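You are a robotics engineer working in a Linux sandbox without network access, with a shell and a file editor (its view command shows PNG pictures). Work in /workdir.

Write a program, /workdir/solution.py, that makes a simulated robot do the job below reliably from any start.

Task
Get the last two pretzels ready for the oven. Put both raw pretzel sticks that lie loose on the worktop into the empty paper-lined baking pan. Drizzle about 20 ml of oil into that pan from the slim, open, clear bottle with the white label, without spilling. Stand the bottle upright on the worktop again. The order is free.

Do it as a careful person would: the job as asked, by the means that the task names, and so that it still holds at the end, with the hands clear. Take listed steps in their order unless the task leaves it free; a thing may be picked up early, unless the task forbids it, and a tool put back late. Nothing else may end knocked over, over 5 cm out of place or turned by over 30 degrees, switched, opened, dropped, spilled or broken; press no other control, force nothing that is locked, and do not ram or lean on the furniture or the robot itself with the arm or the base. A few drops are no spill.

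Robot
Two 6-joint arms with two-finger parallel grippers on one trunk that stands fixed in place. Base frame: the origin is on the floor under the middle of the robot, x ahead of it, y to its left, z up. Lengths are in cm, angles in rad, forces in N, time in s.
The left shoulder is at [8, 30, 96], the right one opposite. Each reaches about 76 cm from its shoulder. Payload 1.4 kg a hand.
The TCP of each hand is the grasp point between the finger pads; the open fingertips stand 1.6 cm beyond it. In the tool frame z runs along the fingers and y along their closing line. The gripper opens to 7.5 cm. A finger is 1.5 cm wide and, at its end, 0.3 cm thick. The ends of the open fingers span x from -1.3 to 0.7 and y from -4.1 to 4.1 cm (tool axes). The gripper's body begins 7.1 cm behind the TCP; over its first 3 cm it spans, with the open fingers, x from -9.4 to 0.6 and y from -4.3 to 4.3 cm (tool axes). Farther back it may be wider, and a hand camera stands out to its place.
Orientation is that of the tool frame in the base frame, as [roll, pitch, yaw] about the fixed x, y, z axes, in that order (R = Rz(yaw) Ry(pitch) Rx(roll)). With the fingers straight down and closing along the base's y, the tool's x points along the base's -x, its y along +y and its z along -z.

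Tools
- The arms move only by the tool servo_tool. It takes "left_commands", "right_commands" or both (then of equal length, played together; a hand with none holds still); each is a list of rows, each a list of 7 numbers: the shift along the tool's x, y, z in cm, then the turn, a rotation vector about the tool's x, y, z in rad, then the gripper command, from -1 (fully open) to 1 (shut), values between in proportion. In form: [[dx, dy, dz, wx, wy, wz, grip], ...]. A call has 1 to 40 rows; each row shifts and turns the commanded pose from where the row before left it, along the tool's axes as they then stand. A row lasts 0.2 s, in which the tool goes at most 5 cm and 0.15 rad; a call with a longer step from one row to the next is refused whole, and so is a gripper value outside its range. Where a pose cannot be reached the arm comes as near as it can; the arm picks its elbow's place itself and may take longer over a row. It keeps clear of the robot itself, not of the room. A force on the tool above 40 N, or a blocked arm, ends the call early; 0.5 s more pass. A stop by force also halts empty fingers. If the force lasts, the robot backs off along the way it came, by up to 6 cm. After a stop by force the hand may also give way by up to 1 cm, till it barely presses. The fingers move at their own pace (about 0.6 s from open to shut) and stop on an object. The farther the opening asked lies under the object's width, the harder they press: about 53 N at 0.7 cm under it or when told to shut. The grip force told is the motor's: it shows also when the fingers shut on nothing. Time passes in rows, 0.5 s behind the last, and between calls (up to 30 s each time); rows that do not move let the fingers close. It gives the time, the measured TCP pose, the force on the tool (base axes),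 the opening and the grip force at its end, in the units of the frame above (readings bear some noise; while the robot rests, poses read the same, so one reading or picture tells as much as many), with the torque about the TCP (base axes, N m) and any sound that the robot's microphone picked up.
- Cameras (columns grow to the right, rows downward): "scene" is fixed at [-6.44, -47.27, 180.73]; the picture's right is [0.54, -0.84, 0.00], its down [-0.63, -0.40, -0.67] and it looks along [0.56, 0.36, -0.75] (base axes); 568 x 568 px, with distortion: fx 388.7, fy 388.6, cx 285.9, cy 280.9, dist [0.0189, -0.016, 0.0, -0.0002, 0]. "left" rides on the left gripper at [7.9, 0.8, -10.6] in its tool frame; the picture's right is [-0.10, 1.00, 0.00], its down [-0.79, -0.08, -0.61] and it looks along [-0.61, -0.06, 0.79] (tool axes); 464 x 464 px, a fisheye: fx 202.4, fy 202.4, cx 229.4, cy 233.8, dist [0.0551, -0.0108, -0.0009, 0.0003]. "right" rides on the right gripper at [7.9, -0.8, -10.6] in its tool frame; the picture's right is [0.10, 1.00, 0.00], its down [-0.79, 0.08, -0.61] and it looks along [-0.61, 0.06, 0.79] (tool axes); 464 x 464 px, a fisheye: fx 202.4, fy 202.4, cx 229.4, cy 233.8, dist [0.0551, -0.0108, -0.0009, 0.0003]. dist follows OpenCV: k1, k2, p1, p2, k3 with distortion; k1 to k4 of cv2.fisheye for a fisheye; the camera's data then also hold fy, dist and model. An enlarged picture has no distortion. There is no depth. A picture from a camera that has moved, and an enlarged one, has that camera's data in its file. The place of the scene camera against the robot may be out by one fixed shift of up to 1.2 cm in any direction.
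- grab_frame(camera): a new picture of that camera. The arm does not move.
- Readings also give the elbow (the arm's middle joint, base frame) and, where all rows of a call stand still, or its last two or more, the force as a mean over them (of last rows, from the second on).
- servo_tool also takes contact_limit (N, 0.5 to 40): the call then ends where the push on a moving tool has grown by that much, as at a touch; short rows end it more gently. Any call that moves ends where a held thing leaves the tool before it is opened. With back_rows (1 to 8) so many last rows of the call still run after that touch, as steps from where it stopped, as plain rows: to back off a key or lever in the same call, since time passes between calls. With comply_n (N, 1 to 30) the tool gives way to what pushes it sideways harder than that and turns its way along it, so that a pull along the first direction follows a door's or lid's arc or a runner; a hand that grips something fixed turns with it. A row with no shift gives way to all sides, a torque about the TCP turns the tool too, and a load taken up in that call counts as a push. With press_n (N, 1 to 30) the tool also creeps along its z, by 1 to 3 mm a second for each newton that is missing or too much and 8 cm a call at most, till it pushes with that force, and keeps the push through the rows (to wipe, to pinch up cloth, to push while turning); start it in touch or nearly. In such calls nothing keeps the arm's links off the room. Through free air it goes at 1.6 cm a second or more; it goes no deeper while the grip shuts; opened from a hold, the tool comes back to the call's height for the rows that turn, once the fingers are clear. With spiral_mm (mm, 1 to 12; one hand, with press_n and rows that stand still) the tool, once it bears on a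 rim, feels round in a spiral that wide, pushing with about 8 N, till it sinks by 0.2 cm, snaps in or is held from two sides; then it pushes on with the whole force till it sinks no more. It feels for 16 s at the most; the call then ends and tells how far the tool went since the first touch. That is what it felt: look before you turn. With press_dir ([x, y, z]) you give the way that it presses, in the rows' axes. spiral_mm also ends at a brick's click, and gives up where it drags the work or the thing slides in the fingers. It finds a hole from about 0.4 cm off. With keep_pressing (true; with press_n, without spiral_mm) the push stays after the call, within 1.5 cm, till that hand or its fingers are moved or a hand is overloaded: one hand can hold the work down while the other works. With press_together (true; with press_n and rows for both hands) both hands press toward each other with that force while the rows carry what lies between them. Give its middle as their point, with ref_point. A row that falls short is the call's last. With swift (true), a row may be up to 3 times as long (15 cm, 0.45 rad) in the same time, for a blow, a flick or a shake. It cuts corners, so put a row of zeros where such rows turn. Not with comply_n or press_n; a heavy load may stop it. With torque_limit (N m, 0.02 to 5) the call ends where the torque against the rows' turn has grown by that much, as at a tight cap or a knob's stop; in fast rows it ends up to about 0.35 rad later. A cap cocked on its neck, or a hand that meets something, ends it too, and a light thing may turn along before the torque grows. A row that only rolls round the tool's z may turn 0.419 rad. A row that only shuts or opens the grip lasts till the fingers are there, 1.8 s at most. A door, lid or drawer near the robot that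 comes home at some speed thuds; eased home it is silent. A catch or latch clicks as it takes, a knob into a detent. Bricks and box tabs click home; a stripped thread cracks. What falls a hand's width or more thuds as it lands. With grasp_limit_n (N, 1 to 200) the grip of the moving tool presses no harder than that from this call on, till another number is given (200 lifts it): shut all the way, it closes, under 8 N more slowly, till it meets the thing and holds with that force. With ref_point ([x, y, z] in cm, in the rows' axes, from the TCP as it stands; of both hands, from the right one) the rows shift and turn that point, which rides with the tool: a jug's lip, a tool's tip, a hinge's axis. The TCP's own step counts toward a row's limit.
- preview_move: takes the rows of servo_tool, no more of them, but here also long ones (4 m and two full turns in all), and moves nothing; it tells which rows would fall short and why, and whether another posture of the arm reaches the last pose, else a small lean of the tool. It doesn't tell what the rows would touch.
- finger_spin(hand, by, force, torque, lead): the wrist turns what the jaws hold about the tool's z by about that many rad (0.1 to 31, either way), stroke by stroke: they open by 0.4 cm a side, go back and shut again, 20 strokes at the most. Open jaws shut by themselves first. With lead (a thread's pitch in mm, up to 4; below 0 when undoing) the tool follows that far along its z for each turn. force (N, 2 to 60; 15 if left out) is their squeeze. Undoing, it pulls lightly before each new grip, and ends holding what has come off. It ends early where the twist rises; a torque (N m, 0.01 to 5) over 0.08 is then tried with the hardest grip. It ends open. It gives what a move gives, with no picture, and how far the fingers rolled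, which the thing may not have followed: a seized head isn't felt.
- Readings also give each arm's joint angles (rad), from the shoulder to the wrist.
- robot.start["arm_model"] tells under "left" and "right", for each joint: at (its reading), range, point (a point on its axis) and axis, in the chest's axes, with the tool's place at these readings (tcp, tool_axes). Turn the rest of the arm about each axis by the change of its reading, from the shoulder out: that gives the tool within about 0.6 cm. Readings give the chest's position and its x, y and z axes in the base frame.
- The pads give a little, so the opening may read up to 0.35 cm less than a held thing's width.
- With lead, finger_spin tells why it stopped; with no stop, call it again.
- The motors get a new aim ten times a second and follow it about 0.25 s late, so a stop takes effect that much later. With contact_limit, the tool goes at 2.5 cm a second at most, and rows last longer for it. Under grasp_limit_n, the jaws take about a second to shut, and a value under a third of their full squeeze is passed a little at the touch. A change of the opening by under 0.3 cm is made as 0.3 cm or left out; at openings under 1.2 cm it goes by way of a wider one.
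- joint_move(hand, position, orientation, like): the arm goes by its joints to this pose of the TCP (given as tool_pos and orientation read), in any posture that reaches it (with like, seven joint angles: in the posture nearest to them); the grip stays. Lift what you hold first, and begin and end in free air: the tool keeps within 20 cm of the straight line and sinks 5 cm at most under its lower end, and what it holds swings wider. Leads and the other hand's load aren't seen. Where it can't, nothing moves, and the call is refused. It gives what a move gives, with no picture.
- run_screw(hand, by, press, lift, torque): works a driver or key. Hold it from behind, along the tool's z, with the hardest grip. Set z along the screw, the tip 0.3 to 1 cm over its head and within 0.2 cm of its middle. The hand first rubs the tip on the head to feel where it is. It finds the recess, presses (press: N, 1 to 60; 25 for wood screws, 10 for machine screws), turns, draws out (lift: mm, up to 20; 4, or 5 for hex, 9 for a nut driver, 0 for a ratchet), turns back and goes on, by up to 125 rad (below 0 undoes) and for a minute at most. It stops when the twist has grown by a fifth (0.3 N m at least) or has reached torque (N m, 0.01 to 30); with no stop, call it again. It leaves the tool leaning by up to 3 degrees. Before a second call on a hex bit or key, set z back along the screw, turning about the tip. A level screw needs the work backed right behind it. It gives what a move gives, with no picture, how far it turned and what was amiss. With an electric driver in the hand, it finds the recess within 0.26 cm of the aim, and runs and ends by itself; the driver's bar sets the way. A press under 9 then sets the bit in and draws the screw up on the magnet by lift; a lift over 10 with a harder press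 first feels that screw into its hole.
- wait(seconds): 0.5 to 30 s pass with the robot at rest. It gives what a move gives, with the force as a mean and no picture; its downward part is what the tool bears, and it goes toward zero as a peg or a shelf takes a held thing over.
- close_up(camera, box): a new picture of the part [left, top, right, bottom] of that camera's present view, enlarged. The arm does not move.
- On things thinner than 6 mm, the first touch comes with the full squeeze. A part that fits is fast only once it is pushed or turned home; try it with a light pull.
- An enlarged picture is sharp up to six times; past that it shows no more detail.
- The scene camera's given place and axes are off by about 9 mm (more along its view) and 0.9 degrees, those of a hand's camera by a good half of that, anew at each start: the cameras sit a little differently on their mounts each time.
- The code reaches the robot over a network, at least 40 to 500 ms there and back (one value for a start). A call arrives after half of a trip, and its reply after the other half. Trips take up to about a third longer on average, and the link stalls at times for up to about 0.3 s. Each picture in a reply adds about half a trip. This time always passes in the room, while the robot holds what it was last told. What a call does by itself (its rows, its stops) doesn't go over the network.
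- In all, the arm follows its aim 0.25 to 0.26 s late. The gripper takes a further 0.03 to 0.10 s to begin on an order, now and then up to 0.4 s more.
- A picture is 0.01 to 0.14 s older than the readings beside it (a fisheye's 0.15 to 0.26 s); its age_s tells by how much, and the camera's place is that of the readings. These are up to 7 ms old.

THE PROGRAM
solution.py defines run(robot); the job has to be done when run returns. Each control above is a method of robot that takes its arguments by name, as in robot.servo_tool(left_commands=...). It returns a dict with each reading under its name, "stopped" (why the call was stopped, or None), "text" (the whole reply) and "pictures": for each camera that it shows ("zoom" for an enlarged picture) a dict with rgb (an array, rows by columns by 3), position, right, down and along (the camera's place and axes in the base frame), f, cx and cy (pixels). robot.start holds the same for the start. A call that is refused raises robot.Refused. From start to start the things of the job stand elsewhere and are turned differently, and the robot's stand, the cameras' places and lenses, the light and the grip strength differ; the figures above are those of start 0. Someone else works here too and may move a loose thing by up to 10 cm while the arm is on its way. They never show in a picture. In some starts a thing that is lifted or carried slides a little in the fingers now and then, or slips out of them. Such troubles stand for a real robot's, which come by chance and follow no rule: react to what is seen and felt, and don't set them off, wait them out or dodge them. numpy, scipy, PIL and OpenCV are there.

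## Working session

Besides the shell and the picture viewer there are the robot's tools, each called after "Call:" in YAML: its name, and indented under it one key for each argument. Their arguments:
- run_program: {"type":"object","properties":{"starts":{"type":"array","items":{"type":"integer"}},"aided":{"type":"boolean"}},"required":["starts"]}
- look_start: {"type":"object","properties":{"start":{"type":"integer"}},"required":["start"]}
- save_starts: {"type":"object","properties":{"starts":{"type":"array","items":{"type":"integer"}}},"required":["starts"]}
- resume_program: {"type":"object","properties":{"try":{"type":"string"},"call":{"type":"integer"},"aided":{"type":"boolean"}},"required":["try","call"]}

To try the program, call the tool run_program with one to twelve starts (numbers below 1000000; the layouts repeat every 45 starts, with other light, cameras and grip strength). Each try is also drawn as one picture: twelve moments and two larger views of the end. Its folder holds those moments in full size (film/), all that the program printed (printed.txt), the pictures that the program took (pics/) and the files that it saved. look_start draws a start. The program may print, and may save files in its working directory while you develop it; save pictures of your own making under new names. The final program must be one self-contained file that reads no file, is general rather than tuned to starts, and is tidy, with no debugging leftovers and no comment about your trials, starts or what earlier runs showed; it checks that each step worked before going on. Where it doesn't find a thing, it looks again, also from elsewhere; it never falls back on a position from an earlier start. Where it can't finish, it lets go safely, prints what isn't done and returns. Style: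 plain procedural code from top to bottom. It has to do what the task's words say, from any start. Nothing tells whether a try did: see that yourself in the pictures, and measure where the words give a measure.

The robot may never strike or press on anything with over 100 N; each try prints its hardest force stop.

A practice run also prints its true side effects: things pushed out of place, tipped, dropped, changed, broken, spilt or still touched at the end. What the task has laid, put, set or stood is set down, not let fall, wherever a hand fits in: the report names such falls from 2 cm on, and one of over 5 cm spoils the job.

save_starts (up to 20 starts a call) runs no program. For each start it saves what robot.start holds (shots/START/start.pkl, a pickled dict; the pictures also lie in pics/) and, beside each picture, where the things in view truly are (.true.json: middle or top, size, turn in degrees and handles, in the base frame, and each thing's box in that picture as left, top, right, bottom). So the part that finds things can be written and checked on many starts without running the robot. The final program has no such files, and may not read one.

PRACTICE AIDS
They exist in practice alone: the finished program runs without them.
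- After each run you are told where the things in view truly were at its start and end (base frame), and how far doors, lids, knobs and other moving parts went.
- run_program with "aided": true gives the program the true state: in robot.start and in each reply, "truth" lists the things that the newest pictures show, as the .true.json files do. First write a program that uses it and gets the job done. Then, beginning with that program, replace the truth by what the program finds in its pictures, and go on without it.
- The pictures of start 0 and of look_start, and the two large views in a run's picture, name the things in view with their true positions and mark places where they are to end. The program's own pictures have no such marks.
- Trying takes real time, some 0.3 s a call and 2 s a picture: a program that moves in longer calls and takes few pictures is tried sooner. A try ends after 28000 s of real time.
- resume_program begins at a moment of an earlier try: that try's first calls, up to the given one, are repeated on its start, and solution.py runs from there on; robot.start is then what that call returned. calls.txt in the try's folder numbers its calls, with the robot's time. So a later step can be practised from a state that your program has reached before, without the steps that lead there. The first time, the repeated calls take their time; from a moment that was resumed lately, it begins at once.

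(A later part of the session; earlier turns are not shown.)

```bash
cd /workdir && cat src/d_plan.py src/e_move.py
```

```text
# ---------------------------------------------------------------- planning

def pinch(place, angle, lean, cant):
    """The tool astride a stick, fingertips on the worktop: leaning along the stick, canted across it."""
    axes = turn(along(cant, heading(angle))) @ pointing(angle, np.pi / 2 - lean)
    tips = np.array([[x, y, 1.6] for x in (-0.8, 0.7) for y in (-2.0, 2.0)])
    height = WORKTOP - (axes[..., 2, :] @ tips.T).min(-1)
    middle = place * [1, 1, 0] + STICK_MIDDLE * UP
    return pose(middle + along((height - STICK_MIDDLE) / axes[..., 2, 2], axes[..., 2]), axes)


def lean_of(poses):
    return np.arcsin(dot(poses[..., :3, 2], unit(np.cross(poses[..., :3, 1], UP))))


def stick_points(middle, angle):
    return middle[..., None, :] + along(np.linspace(-STICK_HALF, STICK_HALF, 7), heading(angle)[..., None, :])


def rim_gap(pan, points):
    return (PAN_FLOOR_HALF - np.abs(in_pan_axes(pan, points))).min(-1)


def stick_gap(points, sticks):
    gaps = np.full(points.shape[:-1], 30.0)
    for stick in sticks:
        gaps = np.minimum(gaps, length((points[..., None, :] - stick_points(stick.middle, stick.angle))[..., :2]).min(-1))
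    return gaps


def strain(hand, poses):
    """A cost for canted fingers and for a nearly straight elbow, with which the arm is least exact."""
    return (poses[..., 2, 1] / 0.25) ** 2 + 3 * np.maximum(0, 0.9 - joints(hand, poses)[..., 2])


def backed(poses, height):
    """The tool lifted within the plane midway between its fingers."""
    up = UP - poses[2, 1] * poses[:3, 1]
    return shifted(poses, height * up / up[2])


def raised(hand, low, pan, bottle):
    """The pose lifted to carrying height, the fingers swung outward as little as the arm needs."""
    hinge = np.cross(heading(bearing(low[:3, 3] - arm_base(hand))), UP)
    options = pose(low[:3, 3] + STICK_LIFT * UP, turn(along(np.arange(0, 45, 3) * DEG, hinge)) @ low[:3, :3])
    return options[fits(hand, options, pan, bottle).argmax()]


def workable(hand, low, pan, bottle):
    """Whether the arm reaches these poses and can lift the tool straight off them."""
    return fits(hand, low, pan, bottle) & fits(hand, shifted(low, 4 * UP), slack=0.07)


def pinches(hand, stick, pan, bottle):
    """The poses in which the hand can take the stick."""
    flip, lean, cant = combinations([0, np.pi], np.arange(-24, 49, 6) * DEG, np.arange(-36, 37, 3) * DEG)
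    poses = pinch(stick.middle, stick.angle + flip, lean, cant)
    return poses[workable(hand, poses, pan, bottle)]


def berths(pan, laid):
    """Places for a stick in the pan, with a cost for lying askew, near the rim or near laid sticks."""
    u, v, yaw = combinations(np.arange(-12, 12.1, 1.5), np.arange(-7.5, 7.6, 1.5), np.arange(0, 180, 15) * DEG)
    middle, angle = carried(pan, np.column_stack([u, v, 0 * u])), yaw + bearing(pan[:3, 0])
    points = stick_points(middle, angle)
    rim = rim_gap(pan, points).min(-1)
    cost = (0.6 * np.maximum(0, 4.5 - rim) ** 2 + crowding(stick_gap(points, laid).min(-1))
            + 0.3 * np.abs(np.sin(2 * yaw)))
    room = (rim > 1.8) & (cost < 10)
    return middle[room], angle[room], cost[room]


def crowding(gap):
    return 0.5 * np.maximum(0, 8 - gap) ** 2 + 100 * (gap < 4)


def transfers(hand, takes, places, pan, bottle):
    """For each place in the pan: the least cost, and the poses for taking a stick and laying it there."""
    middle, angle, cost = places
    flip, dip = combinations([0, np.pi], np.arange(86, 35, -5) * DEG)
    angle = angle[:, None] + flip
    fingers = pointing(bearing(middle - arm_base(hand))[:, None], dip)[..., 2]
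    lean = np.arcsin(dot(fingers, heading(angle)))
    cant = np.arctan2(dot(fingers, heading(angle + np.pi / 2)), -fingers[..., 2])
    lays = pinch(middle[:, None], angle, lean, cant)
    good = workable(hand, shifted(lays, STICK_DROP * UP), pan, bottle) & (np.abs(cant) < 38 * DEG)
    if not good.any() or not len(takes):
        return np.full(len(middle), np.inf), lays[:, 0], lays[:, 0]
    slant = np.abs(lean[good][:, None] - lean_of(takes))
    twist = np.abs(joints(hand, lays[good])[:, None, 5] - joints(hand, takes)[:, 5])
    pairs = strain(hand, takes) + 0.6 * strain(hand, lays[good])[:, None] + (slant / (13 * DEG)) ** 2 + 0.6 * twist
    total, take = np.full(good.shape, np.inf), np.zeros(good.shape, int)
    total[good], take[good] = pairs.min(1), pairs.argmin(1)
    best = np.arange(len(middle)), total.argmin(1)
    return cost + total[best], takes[take[best]], lays[best]


def plan_sticks(loose, laid, pan, bottle):
    """The hand for the first loose stick, and the place to keep free for the second; or None."""
    places = berths(pan, laid)
    costs = [np.array([transfers(hand, pinches(hand, stick, pan, bottle), places, pan, bottle)[0] for hand in SIDE])
             for stick in loose]
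    if not np.isfinite(costs[0]).any():
        return None
    first, kept = costs[0].min(0).argmin(), []
    if len(loose) > 1 and np.isfinite(costs[1]).any():
        points = stick_points(*places[:2])[..., :2]
        gaps = np.array([length(points[:, :, None] - other).min((1, 2)) for other in points])
        total = costs[0].min(0)[:, None] + costs[1].min(0) + crowding(gaps)
        first, second = np.unravel_index(total.argmin(), total.shape)
        kept = [SimpleNamespace(middle=places[0][second], angle=places[1][second])]
    return list(SIDE)[costs[0][:, first].argmin()], kept


def plan_transfer(hand, takes, others, pan, bottle):
    """The best of these poses for taking a stick, and the pose for laying it down; or None."""
    cost, take, lay = transfers(hand, takes, berths(pan, others), pan, bottle)
    return (take[cost.argmin()], lay[cost.argmin()]) if np.isfinite(cost).any() else None


def side_grasp(foot, azimuth, dip):
    """The tool around the label, so high that its camera sees the band of oil from just above."""
    return pose(foot + along(3.9 + 7.9 * np.cos(dip) - 10.6 * np.sin(dip), UP), pointing(azimuth, dip))


def stood_off(grasp, back):
    """The tool drawn back level from the bottle, and raised once the fingers are clear of it."""
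    back = np.asarray(back, float)
    return shifted(grasp, along(-back, heading(bearing(grasp[:3, 2]))) + along(0.7 * np.maximum(0, back - 6), UP))


def pouring(spout, tilt):
    """Poses of the bottle, tilted toward the spout's spot and just clear of the pan."""
    toward = heading(spout.azimuth + spout.side * 70 * DEG)
    sine, cosine = np.sin(tilt), np.cos(tilt)
    foot = spout.spot - along(BOTTLE_HEIGHT * sine + 12 * cosine ** 2, toward)
    foot[..., 2] = spout.spot[2] + BOTTLE_LIFT + BOTTLE_RADIUS * sine - np.minimum(0, 17 * cosine)
    return pose(foot, turn(along(tilt, np.cross(UP, toward))) @ turn(spout.azimuth * UP))


def plan_spout(hand, held, pan, laid, sides=(-1, 1)):
    """Where and from which side to pour with the bottle held so in the hand, or None."""
    u, v = combinations(np.arange(-8, 8.1, 2), np.arange(-4, 4.1, 2))
    spots = carried(pan, np.column_stack([u, v, 0 * u]))
    merit = (np.minimum(rim_gap(pan, spots), 10.5) + 0.5 * np.minimum(stick_gap(spots, laid), 6)
             - 0.02 * length(spots - arm_base(hand)))
    tilts = np.append(np.array([0, 25, 50, 70, 90]) * DEG, MOST_TILT)
    for side in np.array(sides) * SIDE[hand]:
        for spot in spots[np.argsort(-merit)]:
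            for skew in np.array([-12, -22, -2, -32, 8, 18]) * DEG:
                spout = SimpleNamespace(spot=spot, side=side, azimuth=bearing(spot - arm_base(hand)) + side * skew)
                if fits(hand, pouring(spout, tilts) @ np.linalg.inv(held), pan, slack=0.13).all():
                    return spout
    return None


def plan_side_grasp(foot, pan, laid):
    """Hand, azimuth and dip for taking the bottle so that it can be poured from, or None."""
    choices = []
    for hand in SIDE:
        for skew, dip in zip(*combinations(np.arange(-50, 51, 10) * DEG, np.arange(20, 4, -5) * DEG)):
            azimuth = bearing(foot - arm_base(hand)) + skew
            grasp = side_grasp(foot, azimuth, dip)
            way = np.concatenate([stood_off(grasp, [-1.5, 3, 6, 9, STAND_OFF]), [shifted(grasp, BOTTLE_LIFT * UP)]])
            if fits(hand, way, pan).all():
                near_pan = max(0, 11 + rim_gap(pan, carried(way[:3], [[7.9, 0, -10.6]])).max())
                cost = abs(skew) / 0.26 - dip / 0.09 + length(foot - arm_base(hand)) / 10 + near_pan / 2
                choices.append((cost + 3 * strain(hand, way[0]), hand, azimuth, dip))
    for _, hand, azimuth, dip in sorted(choices):
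        if plan_spout(hand, np.linalg.inv(side_grasp(foot, azimuth, dip)) @ pose(foot, turn(azimuth * UP)), pan, laid):
            return hand, azimuth, dip
    return None


def plan_route(hand, start, goal, pan, bottle):
    """Rows from start to goal: direct if that is clear, else drawn in and raised on the way."""
    first, last = (lookout(hand, bearing(p[:3, 3] - arm_base(hand))) for p in (start, goal))
    for stops in ([], [last], [first], [first, last]):
        stops = [start] + stops + [goal]
        path = np.concatenate([swung(hand, a, b) for a, b in zip(stops, stops[1:])])
        between = (length(path[:, :3, 3] - start[:3, 3]) > 3) & (length(path[:, :3, 3] - goal[:3, 3]) > 3)
        clear = fits(hand, path, pan, bottle, 0.0) & (path[:, 2, 3] > min(start[2, 3], goal[2, 3]) - 1.5)
        if clear[between].all():
            break
    return path


# ---------------------------------------------------------------- moving and looking

def order(job, control, **arguments):
    reply = getattr(job.robot, control)(**arguments)
    if "left_tool_pos" in reply:
        job.reading = reply
    return reply


def tool(job, hand):
    axes = Rotation.from_euler("xyz", job.reading[hand + "_orientation"]).as_matrix()
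    return pose(np.array(job.reading[hand + "_tool_pos"], float), axes)


def is_at(job, hand, goal):
    now = tool(job, hand)
    return length(now[:3, 3] - goal[:3, 3]) < 3 and length(turn_between(now, goal)) < 0.2


def follow(job, paths, **options):
    """Lead the hands through their poses, one a row, and say whether they got to the end."""
    paths = {hand: [tool(job, hand), *straight(tool(job, hand), path[0]), *path[1:]] for hand, path in paths.items()}
    count = max(len(path) for path in paths.values()) - 1
    paths = {hand: path + path[-1:] * (count + 1 - len(path)) for hand, path in paths.items()}
    for first in range(0, count, 40):
        rows = {}
        for hand, path in paths.items():
            grip = 1 - 2 * job.opening[hand] / FULL_OPENING
            rows[hand + "_commands"] = [np.hstack([(b - a)[:3, 3] @ a[:3, :3], turn_between(a, b), grip]).tolist()
                                        for a, b in zip(path[first:first + 40], path[first + 1:])]
        if order(job, "servo_tool", **rows, **options)["stopped"]:
            return False
        if not all(is_at(job, hand, path[min(first + 40, count)]) for hand, path in paths.items()):
            return False
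    return True


def persist(job, paths):
    """Follow paths(), taking them up anew where an arm only fell short or the held thing shifted."""
    for _ in range(3):
        if follow(job, paths()):
            return True
        if job.reading["stopped"] and "left the tool" not in job.reading["stopped"]:
            break
    return False


def glide(job, hand, goal, step=3.0):
    return persist(job, lambda: {hand: straight(tool(job, hand), goal, step)})


def travel(job, goals):
    """Bring the hands to their goals by clear routes."""
    return persist(job, lambda: {hand: plan_route(hand, tool(job, hand), goal, job.pan, job.bottle)
                                 for hand, goal in goals.items()})


def set_opening(job, hand, opening, rows=1, **options):
    job.opening[hand] = opening
    return follow(job, {hand: [tool(job, hand)] * rows}, **options)


def touch_down(job, hand, force, rows, direction):
    """Sink until the hand, or what it holds, bears lightly on what is under it."""
    now = tool(job, hand)
    follow(job, {hand: [now] * rows}, press_n=force, press_dir=(unit(direction) @ now[:3, :3]).tolist())


def rise(job):
    """Both hands go straight up, clear of the worktop's edge, and on to a lookout."""
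    paths = {}
    for hand in SIDE:
        now = tool(job, hand)
        azimuth = bearing(now[:3, 3] - arm_base(hand))
        up = pose(np.append(now[:2, 3], max(now[2, 3], WORKTOP + 13)), pointing(azimuth, 70 * DEG))
        paths[hand] = np.concatenate([straight(now, up), swung(hand, up, lookout(hand, azimuth))])
    follow(job, paths)


def facing_pan(job, hand, offset, inward=45 * DEG):
    """The lookout toward the pan, turned by the offset, and not too far toward the other arm."""
    toward = -SIDE[hand] * 15 * DEG if job.pan is None else bearing(job.pan[:3, 3] - arm_base(hand))
    return lookout(hand, SIDE[hand] * np.clip(SIDE[hand] * (toward + offset), -inward, 50 * DEG))


def other(hand):
    return "left" if hand == "right" else "right"


def make_room(job, hand):
    """The other arm keeps out of the way, and watches the pan."""
    travel(job, {other(hand): facing_pan(job, other(hand), -SIDE[hand] * 25 * DEG, 20 * DEG)})


def look(job, camera, box=None):
    """A new picture, or an enlarged part of the view, with the camera's place corrected for its mount."""
    if box is None:
        picture = order(job, "grab_frame", camera=camera)["pictures"][camera]
    else:
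        picture = order(job, "close_up", camera=camera, box=box)["pictures"]["zoom"]
    shift = job.mount.get(camera, np.zeros(3))
    if camera in SIDE:
        shift = tool(job, camera)[:3, :3] @ shift
    return dict(picture, camera=camera, position=picture["position"] - shift)


def box_around(picture, point, radius):
    size = len(picture["rgb"])
    half = np.clip(radius * picture["f"] / length(point - picture["position"]), size / 12, size / 2)
    middle = np.clip(project(picture, point)[0], half, size - half)
    return np.concatenate([middle - half, middle + half]).astype(int).tolist()
```

```bash
cd /workdir && cat src/f_job.py
```

```text
# ---------------------------------------------------------------- looking the worktop over

def same_pan(a, b, within):
    twist = wrapped(bearing(a[:3, 0]) - bearing(b[:3, 0]), np.pi)
    return length(a[:3, 3] - b[:3, 3]) < within and abs(twist) < 0.25


def agreed_pan(sightings):
    """The mean pose of the sightings that back each other best, or None."""
    groups = [[(pan, sure) for pan, sure in sightings if sure > 0 and same_pan(pan, first, 9)]
              for first, _ in sightings]
    group = max(groups, key=lambda members: sum(sure for _, sure in members))
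    if sum(sure for _, sure in group) < 0.4:
        return None
    pans, weights = np.array([pan for pan, _ in group]), np.array([sure for _, sure in group]) ** 2
    yaw = bearing(weights @ heading(2 * bearing(pans[:, :3, 0]))) / 2
    return pose(np.average(pans[:, :3, 3], axis=0, weights=weights), turn(yaw * UP))


def watch_pan(job, pictures):
    """Follow the pan, and what lies in it, with new pictures; says whether they show it."""
    sightings = [find_pan(picture, job.pan) for picture in pictures]
    pan = agreed_pan(sightings)
    if pan is None:
        return False
    if same_pan(pan, job.pan, 4.5):
        job.pan = agreed_pan(sightings + [(job.pan, 0.6)])
    else:
        for stick in job.laid:
            stick.middle = stick.middle + (pan - job.pan)[:3, 3]
        job.pan = pan
    return True


def settle_pan(job, pictures):
    """Find the pan afresh, and align the scene camera with what all cameras agree on."""
    sightings = [find_pan(picture) for picture in pictures]
    job.pan = agreed_pan(sightings)
    pan, sure = sightings[-1]
    if job.pan is not None and sure > 0.25 and same_pan(pan, job.pan, 9):
        shift = (pan - job.pan)[:3, 3]
        job.mount["scene"] = job.mount.get("scene", 0) + shift
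        pictures[-1]["position"] = pictures[-1]["position"] - shift
    return job.pan is not None


def survey(job, view):
    """Pictures from both lookouts and from the scene camera; None if they don't show the pan."""
    travel(job, {hand: facing_pan(job, hand, offset) for hand, offset in zip(SIDE, VIEWS[view % len(VIEWS)])})
    pictures = [look(job, camera) for camera in ("right", "left", "scene")]
    for picture in pictures[:2]:
        hand = picture["camera"]
        if hand not in job.mount:
            shift, match = mount_error(picture, tool(job, hand))
            if match > 0.55:
                job.mount[hand] = shift
    job.settled = (job.settled and watch_pan(job, pictures)) or settle_pan(job, pictures)
    return pictures if job.settled else None


def lies_in(pan, stick):
    return rim_gap(pan, stick_points(stick.middle, stick.angle)[1:-1]).min() > 0


def loose_sticks(job, pictures):
    """The sticks that are yet to be laid, the likeliest first."""
    views = [[stick for stick in find_sticks(picture) if within_reach(stick.middle)] for picture in pictures]
    inside = max(([stick for stick in sticks if lies_in(job.pan, stick) and stick.odd < 6] for sticks in views), key=len)
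    if len(inside) > len(job.laid):
        job.laid = inside[:2]

    def doubt(stick):
        return stick.odd + 3 * sum(length(stick.middle - place) < 5 for place in job.missed)

    views = [sorted((stick for stick in sticks if rim_gap(job.pan, stick.middle) < 3 and not lies_in(job.pan, stick)),
                    key=doubt)[:2 - len(job.laid)] for sticks in views]
    return max(views, key=lambda sticks: sum(1 / (3 + doubt(stick)) for stick in sticks))


def sight_bottle(job, picture, near=None):
    """Foot and axis of the bottle, confirmed in an enlarged picture; or None."""
    for foot, axis, match in find_bottles(picture, near):
        if match > 0.3 and abs(foot[2] - WORKTOP) < 14:
            enlarged = look(job, picture["camera"], box_around(picture, foot + 5 * axis, 8))
            foot, axis, match = fit_bottle(enlarged, foot, axis, (0.3, 0.12, 0.05))
            if match > 0.46:
                return foot, axis
    return None


def locate_bottle(job, pictures):
    """Note where the bottle stands; says whether a hand's camera shows it."""
    for picture in pictures[:2]:
        found = sight_bottle(job, picture)
        if found:
            job.bottle = on_worktop(picture, found[0])
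            return True
    return False


# ---------------------------------------------------------------- the sticks

def spot_stick(picture, place, within):
    """The stick that lies nearest to the place, or None."""
    sticks = [stick for stick in find_sticks(picture) if length(stick.middle - place) < within]
    return min(sticks, key=lambda stick: length(stick.middle - place) + stick.odd / 2, default=None)


def line_up(job, hand, stick, kept):
    """Bring the open fingers close over the stick; gives the pose for taking it, the stick and its picture, or None."""
    for _ in range(5):
        plan = plan_transfer(hand, pinches(hand, stick, job.pan, job.bottle), job.laid + kept, job.pan, job.bottle)
        if plan is None or not travel(job, {hand: raised(hand, plan[0], job.pan, job.bottle)}):
            return None
        take = plan[0]
        near = np.clip(WORKTOP + 14 - carried(take, [[7.9, 0, -10.6]])[0, 2], 4.0, STICK_LIFT)
        for allowed in (3.0, 2.0):
            picture = look(job, hand)
            seen = spot_stick(picture, stick.middle, 16)
            if seen is None or lies_in(job.pan, seen):
                return None
            twist = wrapped(seen.angle - stick.angle, np.pi)
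            miss = length(seen.middle - stick.middle) + 5 * abs(twist)
            take = pose(seen.middle, turn(twist * UP)) @ shifted(take, -stick.middle)
            stick = seen
            if miss > allowed or not fits(hand, take, job.pan, job.bottle, 0.05):
                break
            if allowed < 3:
                return take, stick, picture
            over = backed(take, near)
            job.opening[hand] = ASTRIDE
            if not glide(job, hand, over if fits(hand, over, slack=0.05) else raised(hand, take, job.pan, job.bottle)):
                return None
    return None


def feel_worktop(job, hand, take, start, rows):
    """How much higher than expected the fingertips meet the worktop, by the arm's readings."""
    take = backed(take, abs(take[2, 1]) * (job.opening[hand] - BESIDE) / 2)
    if not glide(job, hand, backed(take, start)):
        return np.inf
    touch_down(job, hand, 2, rows, (take - backed(take, 1))[:3, 3])
    return tool(job, hand)[2, 3] - take[2, 3]


def pick_stick(job, hand, take, stick, picture):
    """Set the fingertips on the worktop astride the stick's middle and pinch it gently; gives the arm's sag, or None."""
    glide(job, hand, backed(take, 3.5))
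    sag = feel_worktop(job, hand, take, 2.2, 14)
    if sag > 2.6:
        return None
    seen = spot_stick(dict(picture, position=picture["position"] - sag * UP), stick.middle, 5) or stick
    take = shifted(take, seen.middle - stick.middle + sag * UP)
    glide(job, hand, backed(take, 1.2))
    job.opening[hand] = BESIDE
    sag += feel_worktop(job, hand, take, 0.8, 9)
    if sag > 2.6:
        return None
    job.opening[hand] = PINCHED
    for _ in range(2):
        if follow(job, {hand: [shifted(tool(job, hand), 0.1 * UP)] * 9}, grasp_limit_n=DOUGH_GRIP):
            break
    return sag if holds_stick(job, hand, look(job, hand)) else None


def holds_stick(job, hand, picture):
    """Whether there is dough between the fingertips."""
    image = log_colours(picture, 1.0)
    x, y = combinations([0.5, 1.0, 1.5, 2.0], [-0.3, 0, 0.3])
    colours, _ = sample(picture, image, carried(tool(job, hand), np.column_stack([x, y, 0 * x]))[None])
    return 0.11 < np.median(yellow(colours - worktop_white(picture, image))) < 0.85


def carry_stick(job, hand, take, kept):
    """Bring the stick over a free place in the pan; gives the pose for laying it, or None."""
    for _ in range(3):
        plan = plan_transfer(hand, take[None], job.laid + kept, job.pan, job.bottle)
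        if plan is None or not travel(job, {hand: raised(hand, plan[1], job.pan, job.bottle)}):
            return None
        pan, picture = job.pan, look(job, hand)
        if not holds_stick(job, hand, picture):
            return None
        watch_pan(job, [picture, look(job, other(hand)), look(job, "scene")])
        if same_pan(pan, job.pan, 1.5):
            return plan[1]
    return None


def put_down(job, hand, low):
    """Lower the stick till it lies, open the fingers and lift them clear."""
    glide(job, hand, shifted(low, 1.5 * UP))
    glide(job, hand, low, 1.5)
    set_opening(job, hand, RELEASED, 3, grasp_limit_n=200)
    glide(job, hand, backed(tool(job, hand), 3.0))
    job.opening[hand] = FULL_OPENING
    glide(job, hand, raised(hand, low, job.pan, job.bottle))


def move_stick(job, loose):
    """One try at bringing the first of the loose sticks into the pan."""
    plan = plan_sticks(loose, job.laid, job.pan, job.bottle)
    if plan is None:
        return False
    hand, kept = plan
    make_room(job, hand)
    lined_up = line_up(job, hand, loose[0], kept)
    if lined_up is None:
        return False
    take = lined_up[0]
    sag = pick_stick(job, hand, *lined_up)
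    if sag is None:
        set_opening(job, hand, ASTRIDE, 2, grasp_limit_n=200)
        glide(job, hand, backed(tool(job, hand), 3.0))
        glide(job, hand, raised(hand, take, job.pan, job.bottle))
        return False
    glide(job, hand, raised(hand, take, job.pan, job.bottle), 2.0)
    lay = carry_stick(job, hand, take, kept)
    if lay is None:
        if holds_stick(job, hand, look(job, hand)) and travel(job, {hand: raised(hand, take, job.pan, job.bottle)}):
            put_down(job, hand, shifted(take, (sag + STICK_DROP) * UP))
        return False
    put_down(job, hand, shifted(lay, (sag + STICK_DROP) * UP))
    stick = spot_stick(look(job, hand), lay[:3, 3], 6)
    if stick is None or not lies_in(job.pan, stick):
        return False
    job.laid.append(stick)
    return True


def lay_sticks(job):
    view = 0
    for _ in range(9):
        pictures = survey(job, view)
        if pictures:
            loose = loose_sticks(job, pictures)
            if loose:
                locate_bottle(job, pictures)
                if not move_stick(job, loose):
                    job.missed.append(loose[0].middle)
                    view += 1
                job.opening = dict.fromkeys(SIDE, FULL_OPENING)
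        if len(job.laid) == 2:
            return
        view += not (pictures and loose)


# ---------------------------------------------------------------- taking and returning the bottle

def standing(foot, axis, azimuth):
    """The pose of a bottle with this foot and axis, its x toward the azimuth."""
    y = unit(np.cross(axis, heading(azimuth)))
    return pose(foot, np.column_stack([np.cross(y, axis), y, axis]))


def holds_bottle(job, hand):
    return abs(job.reading[hand + "_opening"] - 2 * BOTTLE_RADIUS) < 0.7


def track_bottle(job, hold):
    """An enlarged picture of the held bottle's foot, and the bottle's pose; notes any sliding in the fingers."""
    picture = look(job, hold.hand, hold.box)
    camera = camera_pose(picture)
    bottle = camera @ hold.seen
    if hold.label is None or np.corrcoef(label_print(picture, bottle), hold.label)[0, 1] < 0.9:
        foot, axis, match = max((fit_bottle(picture, bottle[:3, 3], bottle[:3, 2], gaps, (1, 0, 1.5, 0), lean)
                                 for gaps, lean in (((0.1, 0.04), 0.02), ((0.6, 0.25, 0.1, 0.04), 0.06))),
                                key=lambda fit: fit[2])
        if match > 0.38:
            bottle = pose(foot, turn(np.cross(bottle[:3, 2], axis)) @ bottle[:3, :3])
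            hold.seen, hold.label = np.linalg.inv(camera) @ bottle, label_print(picture, bottle)
    hold.held = np.linalg.inv(tool(job, hold.hand)) @ bottle
    return picture, bottle


def close_in(job, hand, azimuth, dip):
    """Bring the open fingers around the bottle, looking at each step; gives the bottle's pose, or None."""
    grasp = side_grasp(job.bottle, azimuth, dip)
    if not travel(job, {hand: stood_off(grasp, STAND_OFF)}):
        return None
    for ahead, allowed in ((6.0, 3.0), (2.5, 1.8), (0.0, 1.2)):
        found = sight_bottle(job, look(job, hand), job.bottle)
        if found is None:
            job.bottle_seen = False
            break
        bottle = standing(*found, azimuth)
        aim = bottle @ side_grasp(np.zeros(3), 0.0, dip)
        aim[2, 3] = np.clip(aim[2, 3], grasp[2, 3] - 0.5, grasp[2, 3] + 1)
        job.bottle = np.append(aim[:2, 3], WORKTOP)
        if length(aim[:3, 3] - grasp[:3, 3]) > allowed or not fits(hand, stood_off(aim, -0.7), slack=0.04):
            break
        grasp = aim
        if not (glide(job, hand, stood_off(grasp, ahead + 0.5), 2.0) and glide(job, hand, stood_off(grasp, ahead))):
            break
    else:
        return bottle
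    back_away(job, hand, grasp)
    return None


def back_away(job, hand, grasp):
    """Draw the open fingers back from the bottle."""
    if dot((grasp - tool(job, hand))[:3, 3], heading(bearing(grasp[:3, 2]))) < 6:
        glide(job, hand, stood_off(grasp, 6), 2.0)
    glide(job, hand, stood_off(grasp, STAND_OFF))


def let_go(job, hand):
    set_opening(job, hand, FULL_OPENING)
    back_away(job, hand, tool(job, hand))


def take_bottle(job):
    """Grip the bottle around its label; gives the hold, or None."""
    for _ in range(4):
        plan = job.bottle_seen and plan_side_grasp(job.bottle, job.pan, job.laid)
        if not plan:
            break
        hand = plan[0]
        make_room(job, hand)
        bottle = close_in(job, *plan)
        if bottle is None:
            continue
        set_opening(job, hand, 0.0, 6, grasp_limit_n=BOTTLE_GRIP)
        if not holds_bottle(job, hand):
            let_go(job, hand)
            continue
        picture = look(job, hand)
        hold = SimpleNamespace(hand=hand, label=None, seen=np.linalg.inv(camera_pose(picture)) @ bottle,
                               box=box_around(picture, carried(bottle, [1.7 * UP])[0], 4.8))
        hold.home = track_bottle(job, hold)[1]
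        return hold
    return None


def carry_bottle(job, hold, bottle):
    """Lead the held bottle straight to this pose, and see how it sits in the fingers there."""
    arrived = glide(job, hold.hand, bottle @ np.linalg.inv(hold.held)) and holds_bottle(job, hold.hand)
    track_bottle(job, hold)
    return arrived


def stand_bottle(job, hold):
    """Set the bottle down where it stood and let go; says whether it is seen standing."""
    if holds_bottle(job, hold.hand):
        for height in (BOTTLE_LIFT, 2.5):
            carry_bottle(job, hold, shifted(hold.home, height * UP))
        glide(job, hold.hand, shifted(hold.home, 0.8 * UP) @ np.linalg.inv(hold.held))
        touch_down(job, hold.hand, 3, 10, -UP)
    let_go(job, hold.hand)
    return sight_bottle(job, look(job, hold.hand), hold.home[:3, 3]) is not None


# ---------------------------------------------------------------- pouring

def tilt_of(job, hold):
    return np.arccos(np.clip((tool(job, hold.hand) @ hold.held)[2, 2], -1, 1))


def tilting(hold, first, last, twist=0.11):
    """The tool's way that takes the bottle from one tilt to another over the spout's spot."""
    return timed(lambda s: pouring(hold.spout, first + s * (last - first)) @ np.linalg.inv(hold.held), twist=twist)


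def tilt_bottle(job, hold, tilt):
    arrived = persist(job, lambda: {hold.hand: tilting(hold, tilt_of(job, hold), tilt)})
    return arrived and holds_bottle(job, hold.hand)


def pour_portion(job, hold, tilt, rest):
    """Tip the bottle to the tilt for the time of a portion and back to rest, in one move."""
    if not tilt_bottle(job, hold, tilt - 8 * DEG):
        return False
    tipping = tilting(hold, tilt_of(job, hold), tilt, 0.07)
    staying = tipping[-1:].repeat(round(PORTION_TIME / 0.2) - 2, 0)
    path = np.concatenate([tipping, staying, tilting(hold, tilt, rest)])
    return follow(job, {hold.hand: path}) or tilt_bottle(job, hold, rest)


def read_gauge(job, hold, tilts):
    """The bottle's axis and the oil's near shore, at the first of these tilts that shows it; or None."""
    for tilt in tilts:
        if abs(tilt_of(job, hold) - tilt) > 4 * DEG and not tilt_bottle(job, hold, tilt):
            break
        order(job, "wait", seconds=1.2)
        picture, bottle = track_bottle(job, hold)
        foot, axis = bottle[:3, 3], bottle[:3, 2]
        point, match = near_shore(picture, foot, axis)
        if match > 0.42:
            hold.roll_scores = hold.roll_scores + far_shore(picture, foot, axis, point)
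            return SimpleNamespace(axis=axis, point=point, match=match, tilt=tilt)
    return None


def content(hold, gauge):
    """What the bottle holds, allowing for the error in the hand's pitch that all gaugings show."""
    up = turn(ROLLS[hold.roll_scores.argmax()] * gauge.axis) @ UP
    return volume_below(np.arccos(gauge.axis[2]), gauge.point @ up)


def over_pan(job, hold):
    """Whether the spout's spot still lies well within the pan."""
    watch_pan(job, [look(job, other(hold.hand)), look(job, "scene")])
    return rim_gap(job.pan, hold.spout.spot) > 6


def drizzle(job, hold):
    """Pour in portions, gauging what is left in the bottle after each and learning how it flows."""
    hold.roll_scores = -0.3 * (ROLLS / ROLLS[-1]) ** 2
    gauges = [gauge for gauge in (read_gauge(job, hold, [tilt]) for tilt in GAUGE_TILTS) if gauge]
    if not gauges:
        return
    rest = max(gauges, key=lambda gauge: min(gauge.match, 0.6)).tilt
    tilts = [rest, *GAUGE_TILTS]
    first = gauge = read_gauge(job, hold, tilts)
    before, lead, most = job.poured, 0.0, 4.0
    for _ in range(9):
        missing = OIL_WANTED - job.poured
        if gauge is None or missing < 1.3 or not over_pan(job, hold):
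            break
        volume, aim = content(hold, gauge), min(most, missing, 0.5 * missing + 2)
        tilt = solve(lambda t: outflow(volume, t + lead) - aim, 70 * DEG, MOST_TILT)
        job.poured += aim
        gauge = pour_portion(job, hold, tilt, rest) and read_gauge(job, hold, tilts) or None
        if gauge:
            job.poured = before + content(hold, first) - content(hold, gauge)
            portion = max(job.poured - OIL_WANTED + missing, 0.3)
            lead = solve(lambda e: outflow(volume, tilt + e) - portion, -12 * DEG, 12 * DEG)
            most = 4.0 + 2 * portion


def oil_missing(job):
    return OIL_WANTED - job.poured > 2.5


def use_bottle(job):
    """One try at pouring the oil and standing the bottle back."""
    hold = take_bottle(job)
    if hold is None:
        return
    lifted = carry_bottle(job, hold, shifted(hold.home, BOTTLE_LIFT * UP))
    for sides in ((-1, 1), (-1, 1), (1, -1)):
        hold.spout = lifted and oil_missing(job) and plan_spout(hold.hand, hold.held, job.pan, job.laid, sides)
        if not hold.spout:
            break
        hold.spout.spot[2] += np.clip(hold.home[2, 3] - WORKTOP, 0, 2.5)
        if not carry_bottle(job, hold, pouring(hold.spout, np.array(0.0))):
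            break
        if over_pan(job, hold):
            drizzle(job, hold)
            tilt_bottle(job, hold, 0.0)
    job.bottle_stands = stand_bottle(job, hold)


def pour_oil(job):
    for view in range(1, 7):
        pictures = survey(job, view)
        job.bottle_seen = bool(pictures) and locate_bottle(job, pictures)
        if job.bottle_seen:
            job.bottle_stands = True
            if oil_missing(job):
                use_bottle(job)
        if job.bottle_stands and not oil_missing(job):
            return


# ---------------------------------------------------------------- the job

def run(robot):
    job = SimpleNamespace(robot=robot, reading=robot.start, opening=dict.fromkeys(SIDE, FULL_OPENING), mount={},
                          pan=None, settled=False, laid=[], missed=[], bottle=None, bottle_stands=True, poured=0.0)
    job.pan = agreed_pan([find_pan(dict(robot.start["pictures"]["scene"], camera="scene"))])
    rise(job)
    lay_sticks(job)
    pour_oil(job)
    travel(job, {hand: lookout(hand, 0.0) for hand in SIDE})

    print("Sticks laid in the pan: %d. Oil poured: %.1f ml." % (len(job.laid), job.poured))
    if len(job.laid) < 2:
        print("Not done: %d of the two sticks could not be laid in the pan." % (2 - len(job.laid)))
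    if oil_missing(job):
        print("Not done: about %.0f ml of oil are still missing." % (OIL_WANTED - job.poured))
    if not job.bottle_stands:
        print("Not done: the bottle was not seen standing upright again.")
```

```bash
cd /workdir && cat dev/wrap.py dev/lg.py dev/tl.py dev/m1.py dev/ed.py; ls dev runs | head -120; ls runs/011_start45 | head; ls runs/011_start45/pics | wc -l
```

```text
# ---- development log
import pickle as _pickle, sys as _sys, time as _time, traceback as _tb
_LOG = []
def _plain(v):
    if isinstance(v, dict): return {k: _plain(x) for k, x in v.items() if k not in ('rgb', 'robot', 'reading', 'arm_model')}
    if isinstance(v, SimpleNamespace): return SimpleNamespace(**_plain(vars(v)))
    if isinstance(v, (list, tuple)): return [_plain(x) for x in v]
    if isinstance(v, np.ndarray): return v.copy()
    if callable(v): return None
    return v
def _trace(name):
    f = globals()[name]
    def g(*a, **k):
        callers = [x.name for x in _tb.extract_stack()[:-1] if x.name not in ('g', '<listcomp>', '<genexpr>', '<lambda>')][-4:]
        t = _time.process_time()
        r = f(*a, **k)
        _LOG.append(dict(f=name, by=callers, a=_plain(a[1:] if name == 'order' else a), k=_plain(k), r=_plain(r), cpu=_time.process_time() - t))
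        return r
    globals()[name] = g
for _n in ('order look find_pan find_sticks find_bottles fit_bottle mount_error near_shore far_shore holds_stick survey line_up pick_stick feel_worktop carry_stick put_down '
           'move_stick take_bottle close_in track_bottle read_gauge tilt_bottle pour_portion drizzle stand_bottle sight_bottle plan_sticks plan_transfer plan_side_grasp watch_pan settle_pan loose_sticks').split():
    if _n in globals(): _trace(_n)
_run = run
def run(robot):
    t = _time.time()
    _LOG.append(dict(f='start', by=[], a=[], k={}, r=_plain(robot.start), cpu=0))
    try: _run(robot)
    except Exception: print(_tb.format_exc()[-700:])
    finally:
        _pickle.dump(_LOG, open('log.pkl', 'wb')); print('real %.0f s' % (_time.time() - t))
import sys; sys.path.insert(0,'/workdir/dev')
from util import *
exec(parts('a','b','c','d','e','f','g','h'))
np.set_printoptions(precision=1,suppress=True,linewidth=200)
def log(run):
    L=pickle.load(open(glob.glob(f'/workdir/runs/{run}/log.pkl')[0],'rb'))
    files=sorted(f for f in glob.glob(f'/workdir/runs/{run}/pics/*.png') if not os.path.basename(f).startswith('000'))
    i=0; reading=L[0]['r']; truth=[]; pic=None; n=0; known={}
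    for e in L:
        if e['f']=='order':
            n+=1; r=e['r']
            if 'left_tool_pos' in r: reading=r
            if r.get('pictures'): pic=files[i] if i<len(files) else None; i+=1; truth=r.get('truth',[])
        e.update(reading=reading,truth=truth,file=pic,n=n,t=reading['time_s'])
        key=lambda p:(p['camera'],tuple(np.round(p['along'],5)),p['f'],p['cx'])
        if e['f']=='start': known[key(dict(e['r']['pictures']['scene'],camera='scene'))]=(f'/workdir/runs/{run}/pics/000_scene.png',e['r'].get('truth',[]))
        if e['f']=='look': known[key(e['r'])]=(pic,truth)
        for x in e['a']:
            if isinstance(x,dict) and 'camera' in x: e['file'],e['truth']=known[key(x)]; e['pic']=x
    return L
def pic_of(e):
    p=dict(e['r'] if e['f']=='look' else e['pic']); p['rgb']=load(e['file'])['rgb']; p['name']=e['file']; return p
def tr(e,name): return [t for t in e['truth'] if t['name']==name]
def tool_of(e,hand): return tool(SimpleNamespace(reading=e['reading']),hand)
def stick_angle(t):
    k=np.array(t['corners'])[:,:2]; return bearing(np.linalg.svd(k-k.mean(0))[2][0])
def num(e): return os.path.basename(e['file'])[:-4] if e['file'] else ''
from lg import *
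what=sys.argv[2] if len(sys.argv)>2 else 'psbo'; lo,hi=(map(float,sys.argv[3:5]) if len(sys.argv)>4 else (0,1e9))
def panerr(P,e):
    t=tr(e,'parchment sheet'); b=tr(e,'baking pan')
    return 'err %s %.0f'%(P[:2,3]-b[0]['centre'][:2],wrapped(bearing(P[:3,0])-(b[0]['yaw']+90)*DEG,np.pi)/DEG) if b else 'at %s'%P[:2,3]
for run in sorted(d.split('/')[-2] for d in glob.glob('/workdir/runs/%s/log.pkl'%sys.argv[1])):
  print('==',run); Q=[]; PQ=[]; last=None
  for e in log(run):
    f,r,a=e['f'],e['r'],e['a']; o=None; by=e['by'][-1] if e['by'] else ''
    if f=='find_pan':
        PQ.append(round(r[1],2))
        if tr(e,'baking pan'): last=e
    if f=='fit_bottle' and by!='find_bottles': Q.append(round(r[2],2))
    if not lo<=e['t']<=hi: continue
    if f=='find_pan' and 'P' in what: o='pan %s %s q%.2f %s'%(by,num(e),r[1],panerr(r[0],e))
    if f in('watch_pan','settle_pan'):
        if 'p' in what: o='%s %s %s %s %s'%(f[:5],by,r,PQ,panerr(a[0].pan,last or e) if a[0].pan is not None else '')
        PQ=[]
    if f=='find_sticks' and ('S' in what or 's' in what and by=='spot_stick'):
        o='sticks %s %s'%(e['by'][-2] if by=='spot_stick' else by,num(e)); T=tr(e,'pretzel stick')
        for s in [s for s in r if within_reach(s.middle)][:2]:
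            t=min(T,key=lambda t:length(s.middle-t['centre'])) if T else None
            o+=' (%s odd%.1f)'%('e%s %.0f'%(s.middle[:2]-t['centre'][:2],wrapped(s.angle-stick_angle(t),np.pi)/DEG) if t and length(s.middle-t['centre'])<9 else 'X%s'%s.middle[:2],s.odd)
    if f=='holds_stick' and ('s' in what or 'h' in what):
        h=a[1]; T=tool_of(e,h); t=min(tr(e,'pretzel stick'),key=lambda t:length(T[:3,3]-t['centre']),default=None)
        o='holds %s %s %s open %.2f F %.1f'%(by,num(e),r,e['reading'][h+'_opening'],e['reading'][h+'_gripper_force'])+(' stick %s low %.1f'%(np.array(t['centre'])-T[:3,3],min(c[2] for c in t['corners'])) if t else '')
    if f=='feel_worktop' and ('s' in what or 'h' in what): o='feel %s %.2f lean %.0f cant %.0f'%(a[1],r,lean_of(a[2])/DEG,np.arcsin(a[2][2,1])/DEG)
    if f=='move_stick' and ('s' in what or 'h' in what or not r): o='MOVE %s'%r
    if f in('line_up','plan_sticks','plan_transfer','plan_side_grasp','take_bottle','close_in','carry_stick','pick_stick','read_gauge','survey') and r is None: o=f+' None'
    if f=='loose_sticks' and not r: o='no loose; laid %d'%len(a[0].laid)
    if f=='sight_bottle':
        t=tr(e,'oil bottle')
        if 'b' in what and (by!='locate_bottle' or 'B' in what or not r):
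            o='sight %s %s '%(by,num(e))
            if r: o+='%s lean %s'%('err %s'%(r[0]+10.3*r[1]-t[0]['centre']) if t else r[0],r[1][:2]/DEG)
            o+=' q %s'%Q
        Q=[]
    if f=='track_bottle':
        if Q and 'b' in what: o='refit %s %s %s %s'%(by,num(e),Q,np.round(a[1].seen[:3,3],2).tolist())
        Q=[]
    if f=='mount_error' and 'm' in what: o='mount %s %.2f'%(np.round(r[0],2).tolist(),r[1])
    if f=='near_shore': shoreq=r[1]; shot=e
    if f=='read_gauge' and r and 'o' in what:
        t=tr(shot,'oil bottle'); h=a[1]
        o='oil %s tilt %.1f (%s) q%.2f roll %.1f V %.1f'%(num(shot),np.arccos(r.axis[2])/DEG,t[0]['tilt'] if t else '',r.match,ROLLS[h.roll_scores.argmax()]/DEG,content(h,r))
    if f=='pour_portion' and 'o' in what: o='PORTION %.1f %s'%(a[2]/DEG,r)
    if f=='order':
        if r.get('stopped'): o='STOP %s %s'%(e['by'][-4:-1],r['stopped'][:70])
        for k in r:
            if 'reach' in k or 'sound' in k or 'hear' in k or 'microphone' in k: o=(o or '')+' NOTE %s %s %s'%(e['by'][-4:-2],k[:12],str(r[k])[:90])
    if o: print('%3d %5.1f'%(e['n'],e['t']),o)
from util import *
import sys
ims=[]
for spec in sys.argv[2:]:
    run,ns=spec.split(':')
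    for n in ns.split(','):
        f=glob.glob(f'/workdir/runs/{run}/pics/{n}_*.png')[0]; im=np.array(Image.open(f).convert('RGB'))
        im=cv2.resize(im,(464,464),interpolation=cv2.INTER_AREA); cv2.putText(im,run[9:]+' '+os.path.basename(f)[:-4],(5,20),0,.6,(255,0,255),2); ims.append(im)
put(ims,int(sys.argv[1]))
def sub(path,old,new):
    path='/workdir/src/'+path; s=open(path).read(); assert s.count(old)==1,(path,old,s.count(old)); open(path,'w').write(s.replace(old,new))
def between(path,a,b,new):
    path='/workdir/src/'+path; s=open(path).read(); i=s.index(a); j=s.index(b,i) if b else len(s); open(path,'w').write(s[:i]+new+s[j:])
dev:
e1.py
e2.py
e3.py
e4.py
e5.py
ed.py
g1.py
g2.py
g3.py
g4.py
g5.py
g6.py
g7.py
g8.py
h1.py
h10.py
h2.py
h3.py
h4.py
h5.py
h6.py
h7.py
h8.py
h9.py
lg.py
lib0.py
m1.py
mont.py
mv.py
t1.py
t10.py
t11.py
t2.py
t3.py
t4.py
t5.py
t6.py
t7.py
t8.py
t9.py
tl.py
util.py
vis0.py
vis1.py
wrap.py

runs:
004_start0
005_start0
006_start0
007_start0
008_start0
008_start1
008_start8
008_start9
009_start0
010_start0
010_start1
010_start19
010_start3
010_start5
010_start9
011_start45
011_start46
011_start48
011_start49
011_start50
011_start51
011_start52
011_start53
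011_start54
011_start64
calls.txt
film
film.png
log.pkl
pics
printed.txt
solution.py
198
```

```bash
cd /workdir && cat dev/util.py dev/h1.py dev/h4.py; OMP_NUM_THREADS=1 python3 dev/tl.py '011_start48' o; OMP_NUM_THREADS=1 python3 dev/tl.py '011_start64' o; OMP_NUM_THREADS=1 python3 dev/tl.py '011_start49' o
```

```text
import json,numpy as np,cv2,pickle,glob,os
from PIL import Image
def load(path):
    d=json.load(open(path[:-4]+'.json'))
    for k in('position','right','down','along','dist'):
        if k in d: d[k]=np.array(d[k],float)
    d['rgb']=np.array(Image.open(path).convert('RGB')); d['name']=path
    return d
def put(ims,cols=3,out='/tmp/m.png',size=None):
    if size: ims=[cv2.resize(i,(size,int(round(size*i.shape[0]/i.shape[1]))),interpolation=cv2.INTER_AREA if size<i.shape[1] else cv2.INTER_CUBIC) for i in ims]
    ims=[np.dstack([i]*3) if i.ndim==2 else i for i in ims]
    h=max(i.shape[0] for i in ims);w=max(i.shape[1] for i in ims);cols=min(cols,len(ims))
    W=np.zeros((h*((len(ims)+cols-1)//cols),w*cols,3),np.uint8)
    for k,i in enumerate(ims): W[(k//cols)*h:(k//cols)*h+i.shape[0],(k%cols)*w:(k%cols)*w+i.shape[1]]=i
    Image.fromarray(W).save(out)
def things(s):
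    T={};st=[]
    for cam in('scene','left','right'):
      for o in json.load(open(f'/workdir/shots/{s}/pics/000_{cam}.true.json'))['things']:
        if o['name']=='pretzel stick':
            if o['centre'] not in [x['centre'] for x in st]: st.append(o)
        else: T[o['name']]=o
    T['sticks']=st
    return T
def poly(im,uv,col=(255,0,255),closed=False,k=1,th=1):
    cv2.polylines(im,[np.round(((np.asarray(uv)+.5)*k-.5)*8).astype(np.int32)],closed,col,th,cv2.LINE_AA,3)
_load=load
def load(path):
    d=_load(path); n=os.path.basename(path)
    d['camera']='scene' if 'scene' in n or d['position'][2]>140 else 'left' if 'left' in n else 'right'
    return d
def parts(*names): return ''.join(open(f).read() for f in sorted(glob.glob('/workdir/src/*.py')) if os.path.basename(f)[0] in names)
from lg import *
G=[]
for run in ('010_start0','010_start1','010_start5','010_start9'):
    last=None
    for e in log(run):
        if e['f']=='oil_level':
            tilt=np.arccos(e['a'][2][2])
            t=tr(e,'oil bottle')
            G.append(dict(run=run[9:],name=num(e)[:3],pic=pic_of(e),foot=e['a'][1],axis=e['a'][2],old=e['r'],true=t[0] if t else None))
pickle.dump(G,open('/tmp/gauge.pkl','wb'))
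print(len(G)); print(G[0]['true'])
from lg import *
import time
G=pickle.load(open('/tmp/gauge.pkl','rb'))
for g in G:
    p,foot,axis=g['pic'],g['foot'],g['axis']; tilt=np.arccos(axis[2]); t=time.time()
    P,q=near_shore(p,foot,axis); c=far_shore(p,foot,axis,P); r=ROLLS[c.argmax()]
    up=turn(r*axis)@UP
    print(g['run'],g['name'],'tilt %.1f L %.3f q %.2f V0 %.1f | roll %.1f q %.2f V %.1f | old %.1f  %.2fs'%(tilt/DEG,P[2],q,volume_below(tilt,P[2]),r/DEG,c.max(),volume_below(tilt,P@up),volume_below(tilt,g['old'][0]),time.time()-t))
== 011_start48
 23  44.4 STOP ['carry_stick', 'travel', 'persist'] stopped in row 17 (right hand): the held thing left the tool; the comm
 59  91.4 STOP ['carry_stick', 'travel', 'persist'] stopped in row 15 (right hand): the held thing left the tool; the comm
 61  93.8 carry_stick None
 62  93.8 MOVE False
 70 109.3 line_up None
 70 109.3 MOVE False
 74 113.4 no loose; laid 2
105 150.8 oil 123_zoom tilt 66.9 (72) q0.89 roll -3.5 V 76.9
108 153.8 oil 127_zoom tilt 73.9 (79) q0.85 roll -3.5 V 69.9
111 156.7 read_gauge None
114 160.0 oil 133_zoom tilt 69.6 (75) q0.89 roll -3.5 V 73.6
118 168.1 PORTION 95.5 True
128 177.9 read_gauge None
136 190.5 read_gauge None
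139 193.4 read_gauge None
142 196.4 read_gauge None
150 210.7 oil 172_zoom tilt 67.2 (65) q0.84 roll 5.0 V 41.0
153 213.7 oil 175_zoom tilt 73.7 (71) q0.88 roll 4.5 V 43.1
156 216.6 oil 179_zoom tilt 79.8 (77) q0.79 roll 4.5 V 47.9
159 219.9 oil 182_zoom tilt 69.9 (67) q0.87 roll 4.5 V 40.8
163 228.3 PORTION 97.9 True
165 230.1 oil 188_zoom tilt 69.9 (67) q0.85 roll 4.5 V 41.2
169 239.2 PORTION 99.6 True
171 241.0 oil 194_zoom tilt 69.1 (66) q0.89 roll 4.5 V 41.1
175 249.7 PORTION 101.4 True
177 251.4 oil 200_zoom tilt 69.6 (67) q0.87 roll 4.5 V 38.1
181 260.3 PORTION 103.3 True
183 262.1 oil 206_zoom tilt 69.6 (67) q0.88 roll 4.5 V 31.9
187 270.9 PORTION 103.9 True
189 272.7 oil 212_zoom tilt 69.1 (66) q0.81 roll 4.5 V 27.4
193 281.9 PORTION 103.8 True
195 283.7 oil 218_zoom tilt 69.5 (67) q0.66 roll 4.5 V 24.3
== 011_start64
 31  49.8 STOP ['put_down', 'glide', 'persist'] stopped in row 1 (left hand): the held thing left the tool; the comman
 37  56.7 MOVE False
 83 132.4 close_in None
 83 132.4 plan_side_grasp None
 83 132.4 take_bottle None
106 164.8 STOP ['carry_bottle', 'glide', 'persist'] stopped in row 3 (right hand): the held thing left the tool; the comma
117 177.5 survey None
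149 223.3 read_gauge None
152 226.5 read_gauge None
155 229.7 oil 179_zoom tilt 80.7 (77) q0.46 roll -1.5 V 123.1
157 232.3 oil 181_zoom tilt 80.7 (77) q0.45 roll -1.5 V 123.0
161 239.2 PORTION 92.7 True
169 248.3 oil 194_zoom tilt 72.9 (68) q0.44 roll -1.0 V 121.3
173 255.5 PORTION 94.2 True
184 267.3 read_gauge None
192 280.7 read_gauge None
195 283.9 read_gauge None
198 286.9 read_gauge None
206 302.2 oil 233_zoom tilt 65.4 (67) q0.57 roll -1.5 V 88.7
209 305.9 read_gauge None
212 308.9 oil 239_zoom tilt 79.9 (81) q0.52 roll -1.5 V 85.1
223 320.5 oil 251_zoom tilt 80.0 (81) q0.49 roll -1.5 V 85.0
227 328.2 PORTION 94.8 True
229 330.0 oil 257_zoom tilt 69.4 (71) q0.43 roll -1.5 V 70.7
233 340.2  NOTE ['carry_bottle', 'glide'] right hand o row 21 (row 21: the arm is stretched; short by 0.9 cm and 0.017 rad)
== 011_start49
 31  60.8 STOP ['put_down', 'glide', 'persist'] stopped in row 1 (left hand): the held thing left the tool; the comman
107 190.1 oil 130_zoom tilt 66.6 (69) q0.45 roll 0.5 V 85.7
110 194.4 oil 134_zoom tilt 73.3 (76) q0.66 roll 0.5 V 80.6
113 198.6 oil 137_zoom tilt 80.4 (83) q0.82 roll 0.5 V 75.5
116 202.8 oil 140_zoom tilt 75.7 (78) q0.65 roll 1.0 V 77.4
120 212.6 PORTION 95.2 True
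122 214.7 oil 146_zoom tilt 75.4 (78) q0.72 roll 1.0 V 47.5
```

```bash
cd /workdir && python3 dev/m1.py 4 011_start48:123,127,130,133,139,142,145,172 && cp /tmp/m.png /tmp/m48.png; ls runs/011_start48/pics/*.png | sed 's/.*\///' | sed -n '120,175p' | tr '\n' ' '; echo;  ls runs/011_start64/pics/*.png | sed 's/.*\///' | sed -n '165,260p' | tr '\n' ' '
```

```text
Traceback (most recent call last):
  File "/workdir/dev/m1.py", line 7, in <module>
    f=glob.glob(f'/workdir/runs/{run}/pics/{n}_*.png')[0]; im=np.array(Image.open(f).convert('RGB'))
      ~~~~~~~~~~~~~~~~~~~~~~~~~~~~~~~~~~~~~~~~~~~~~~~~^^^
IndexError: list index out of range
```

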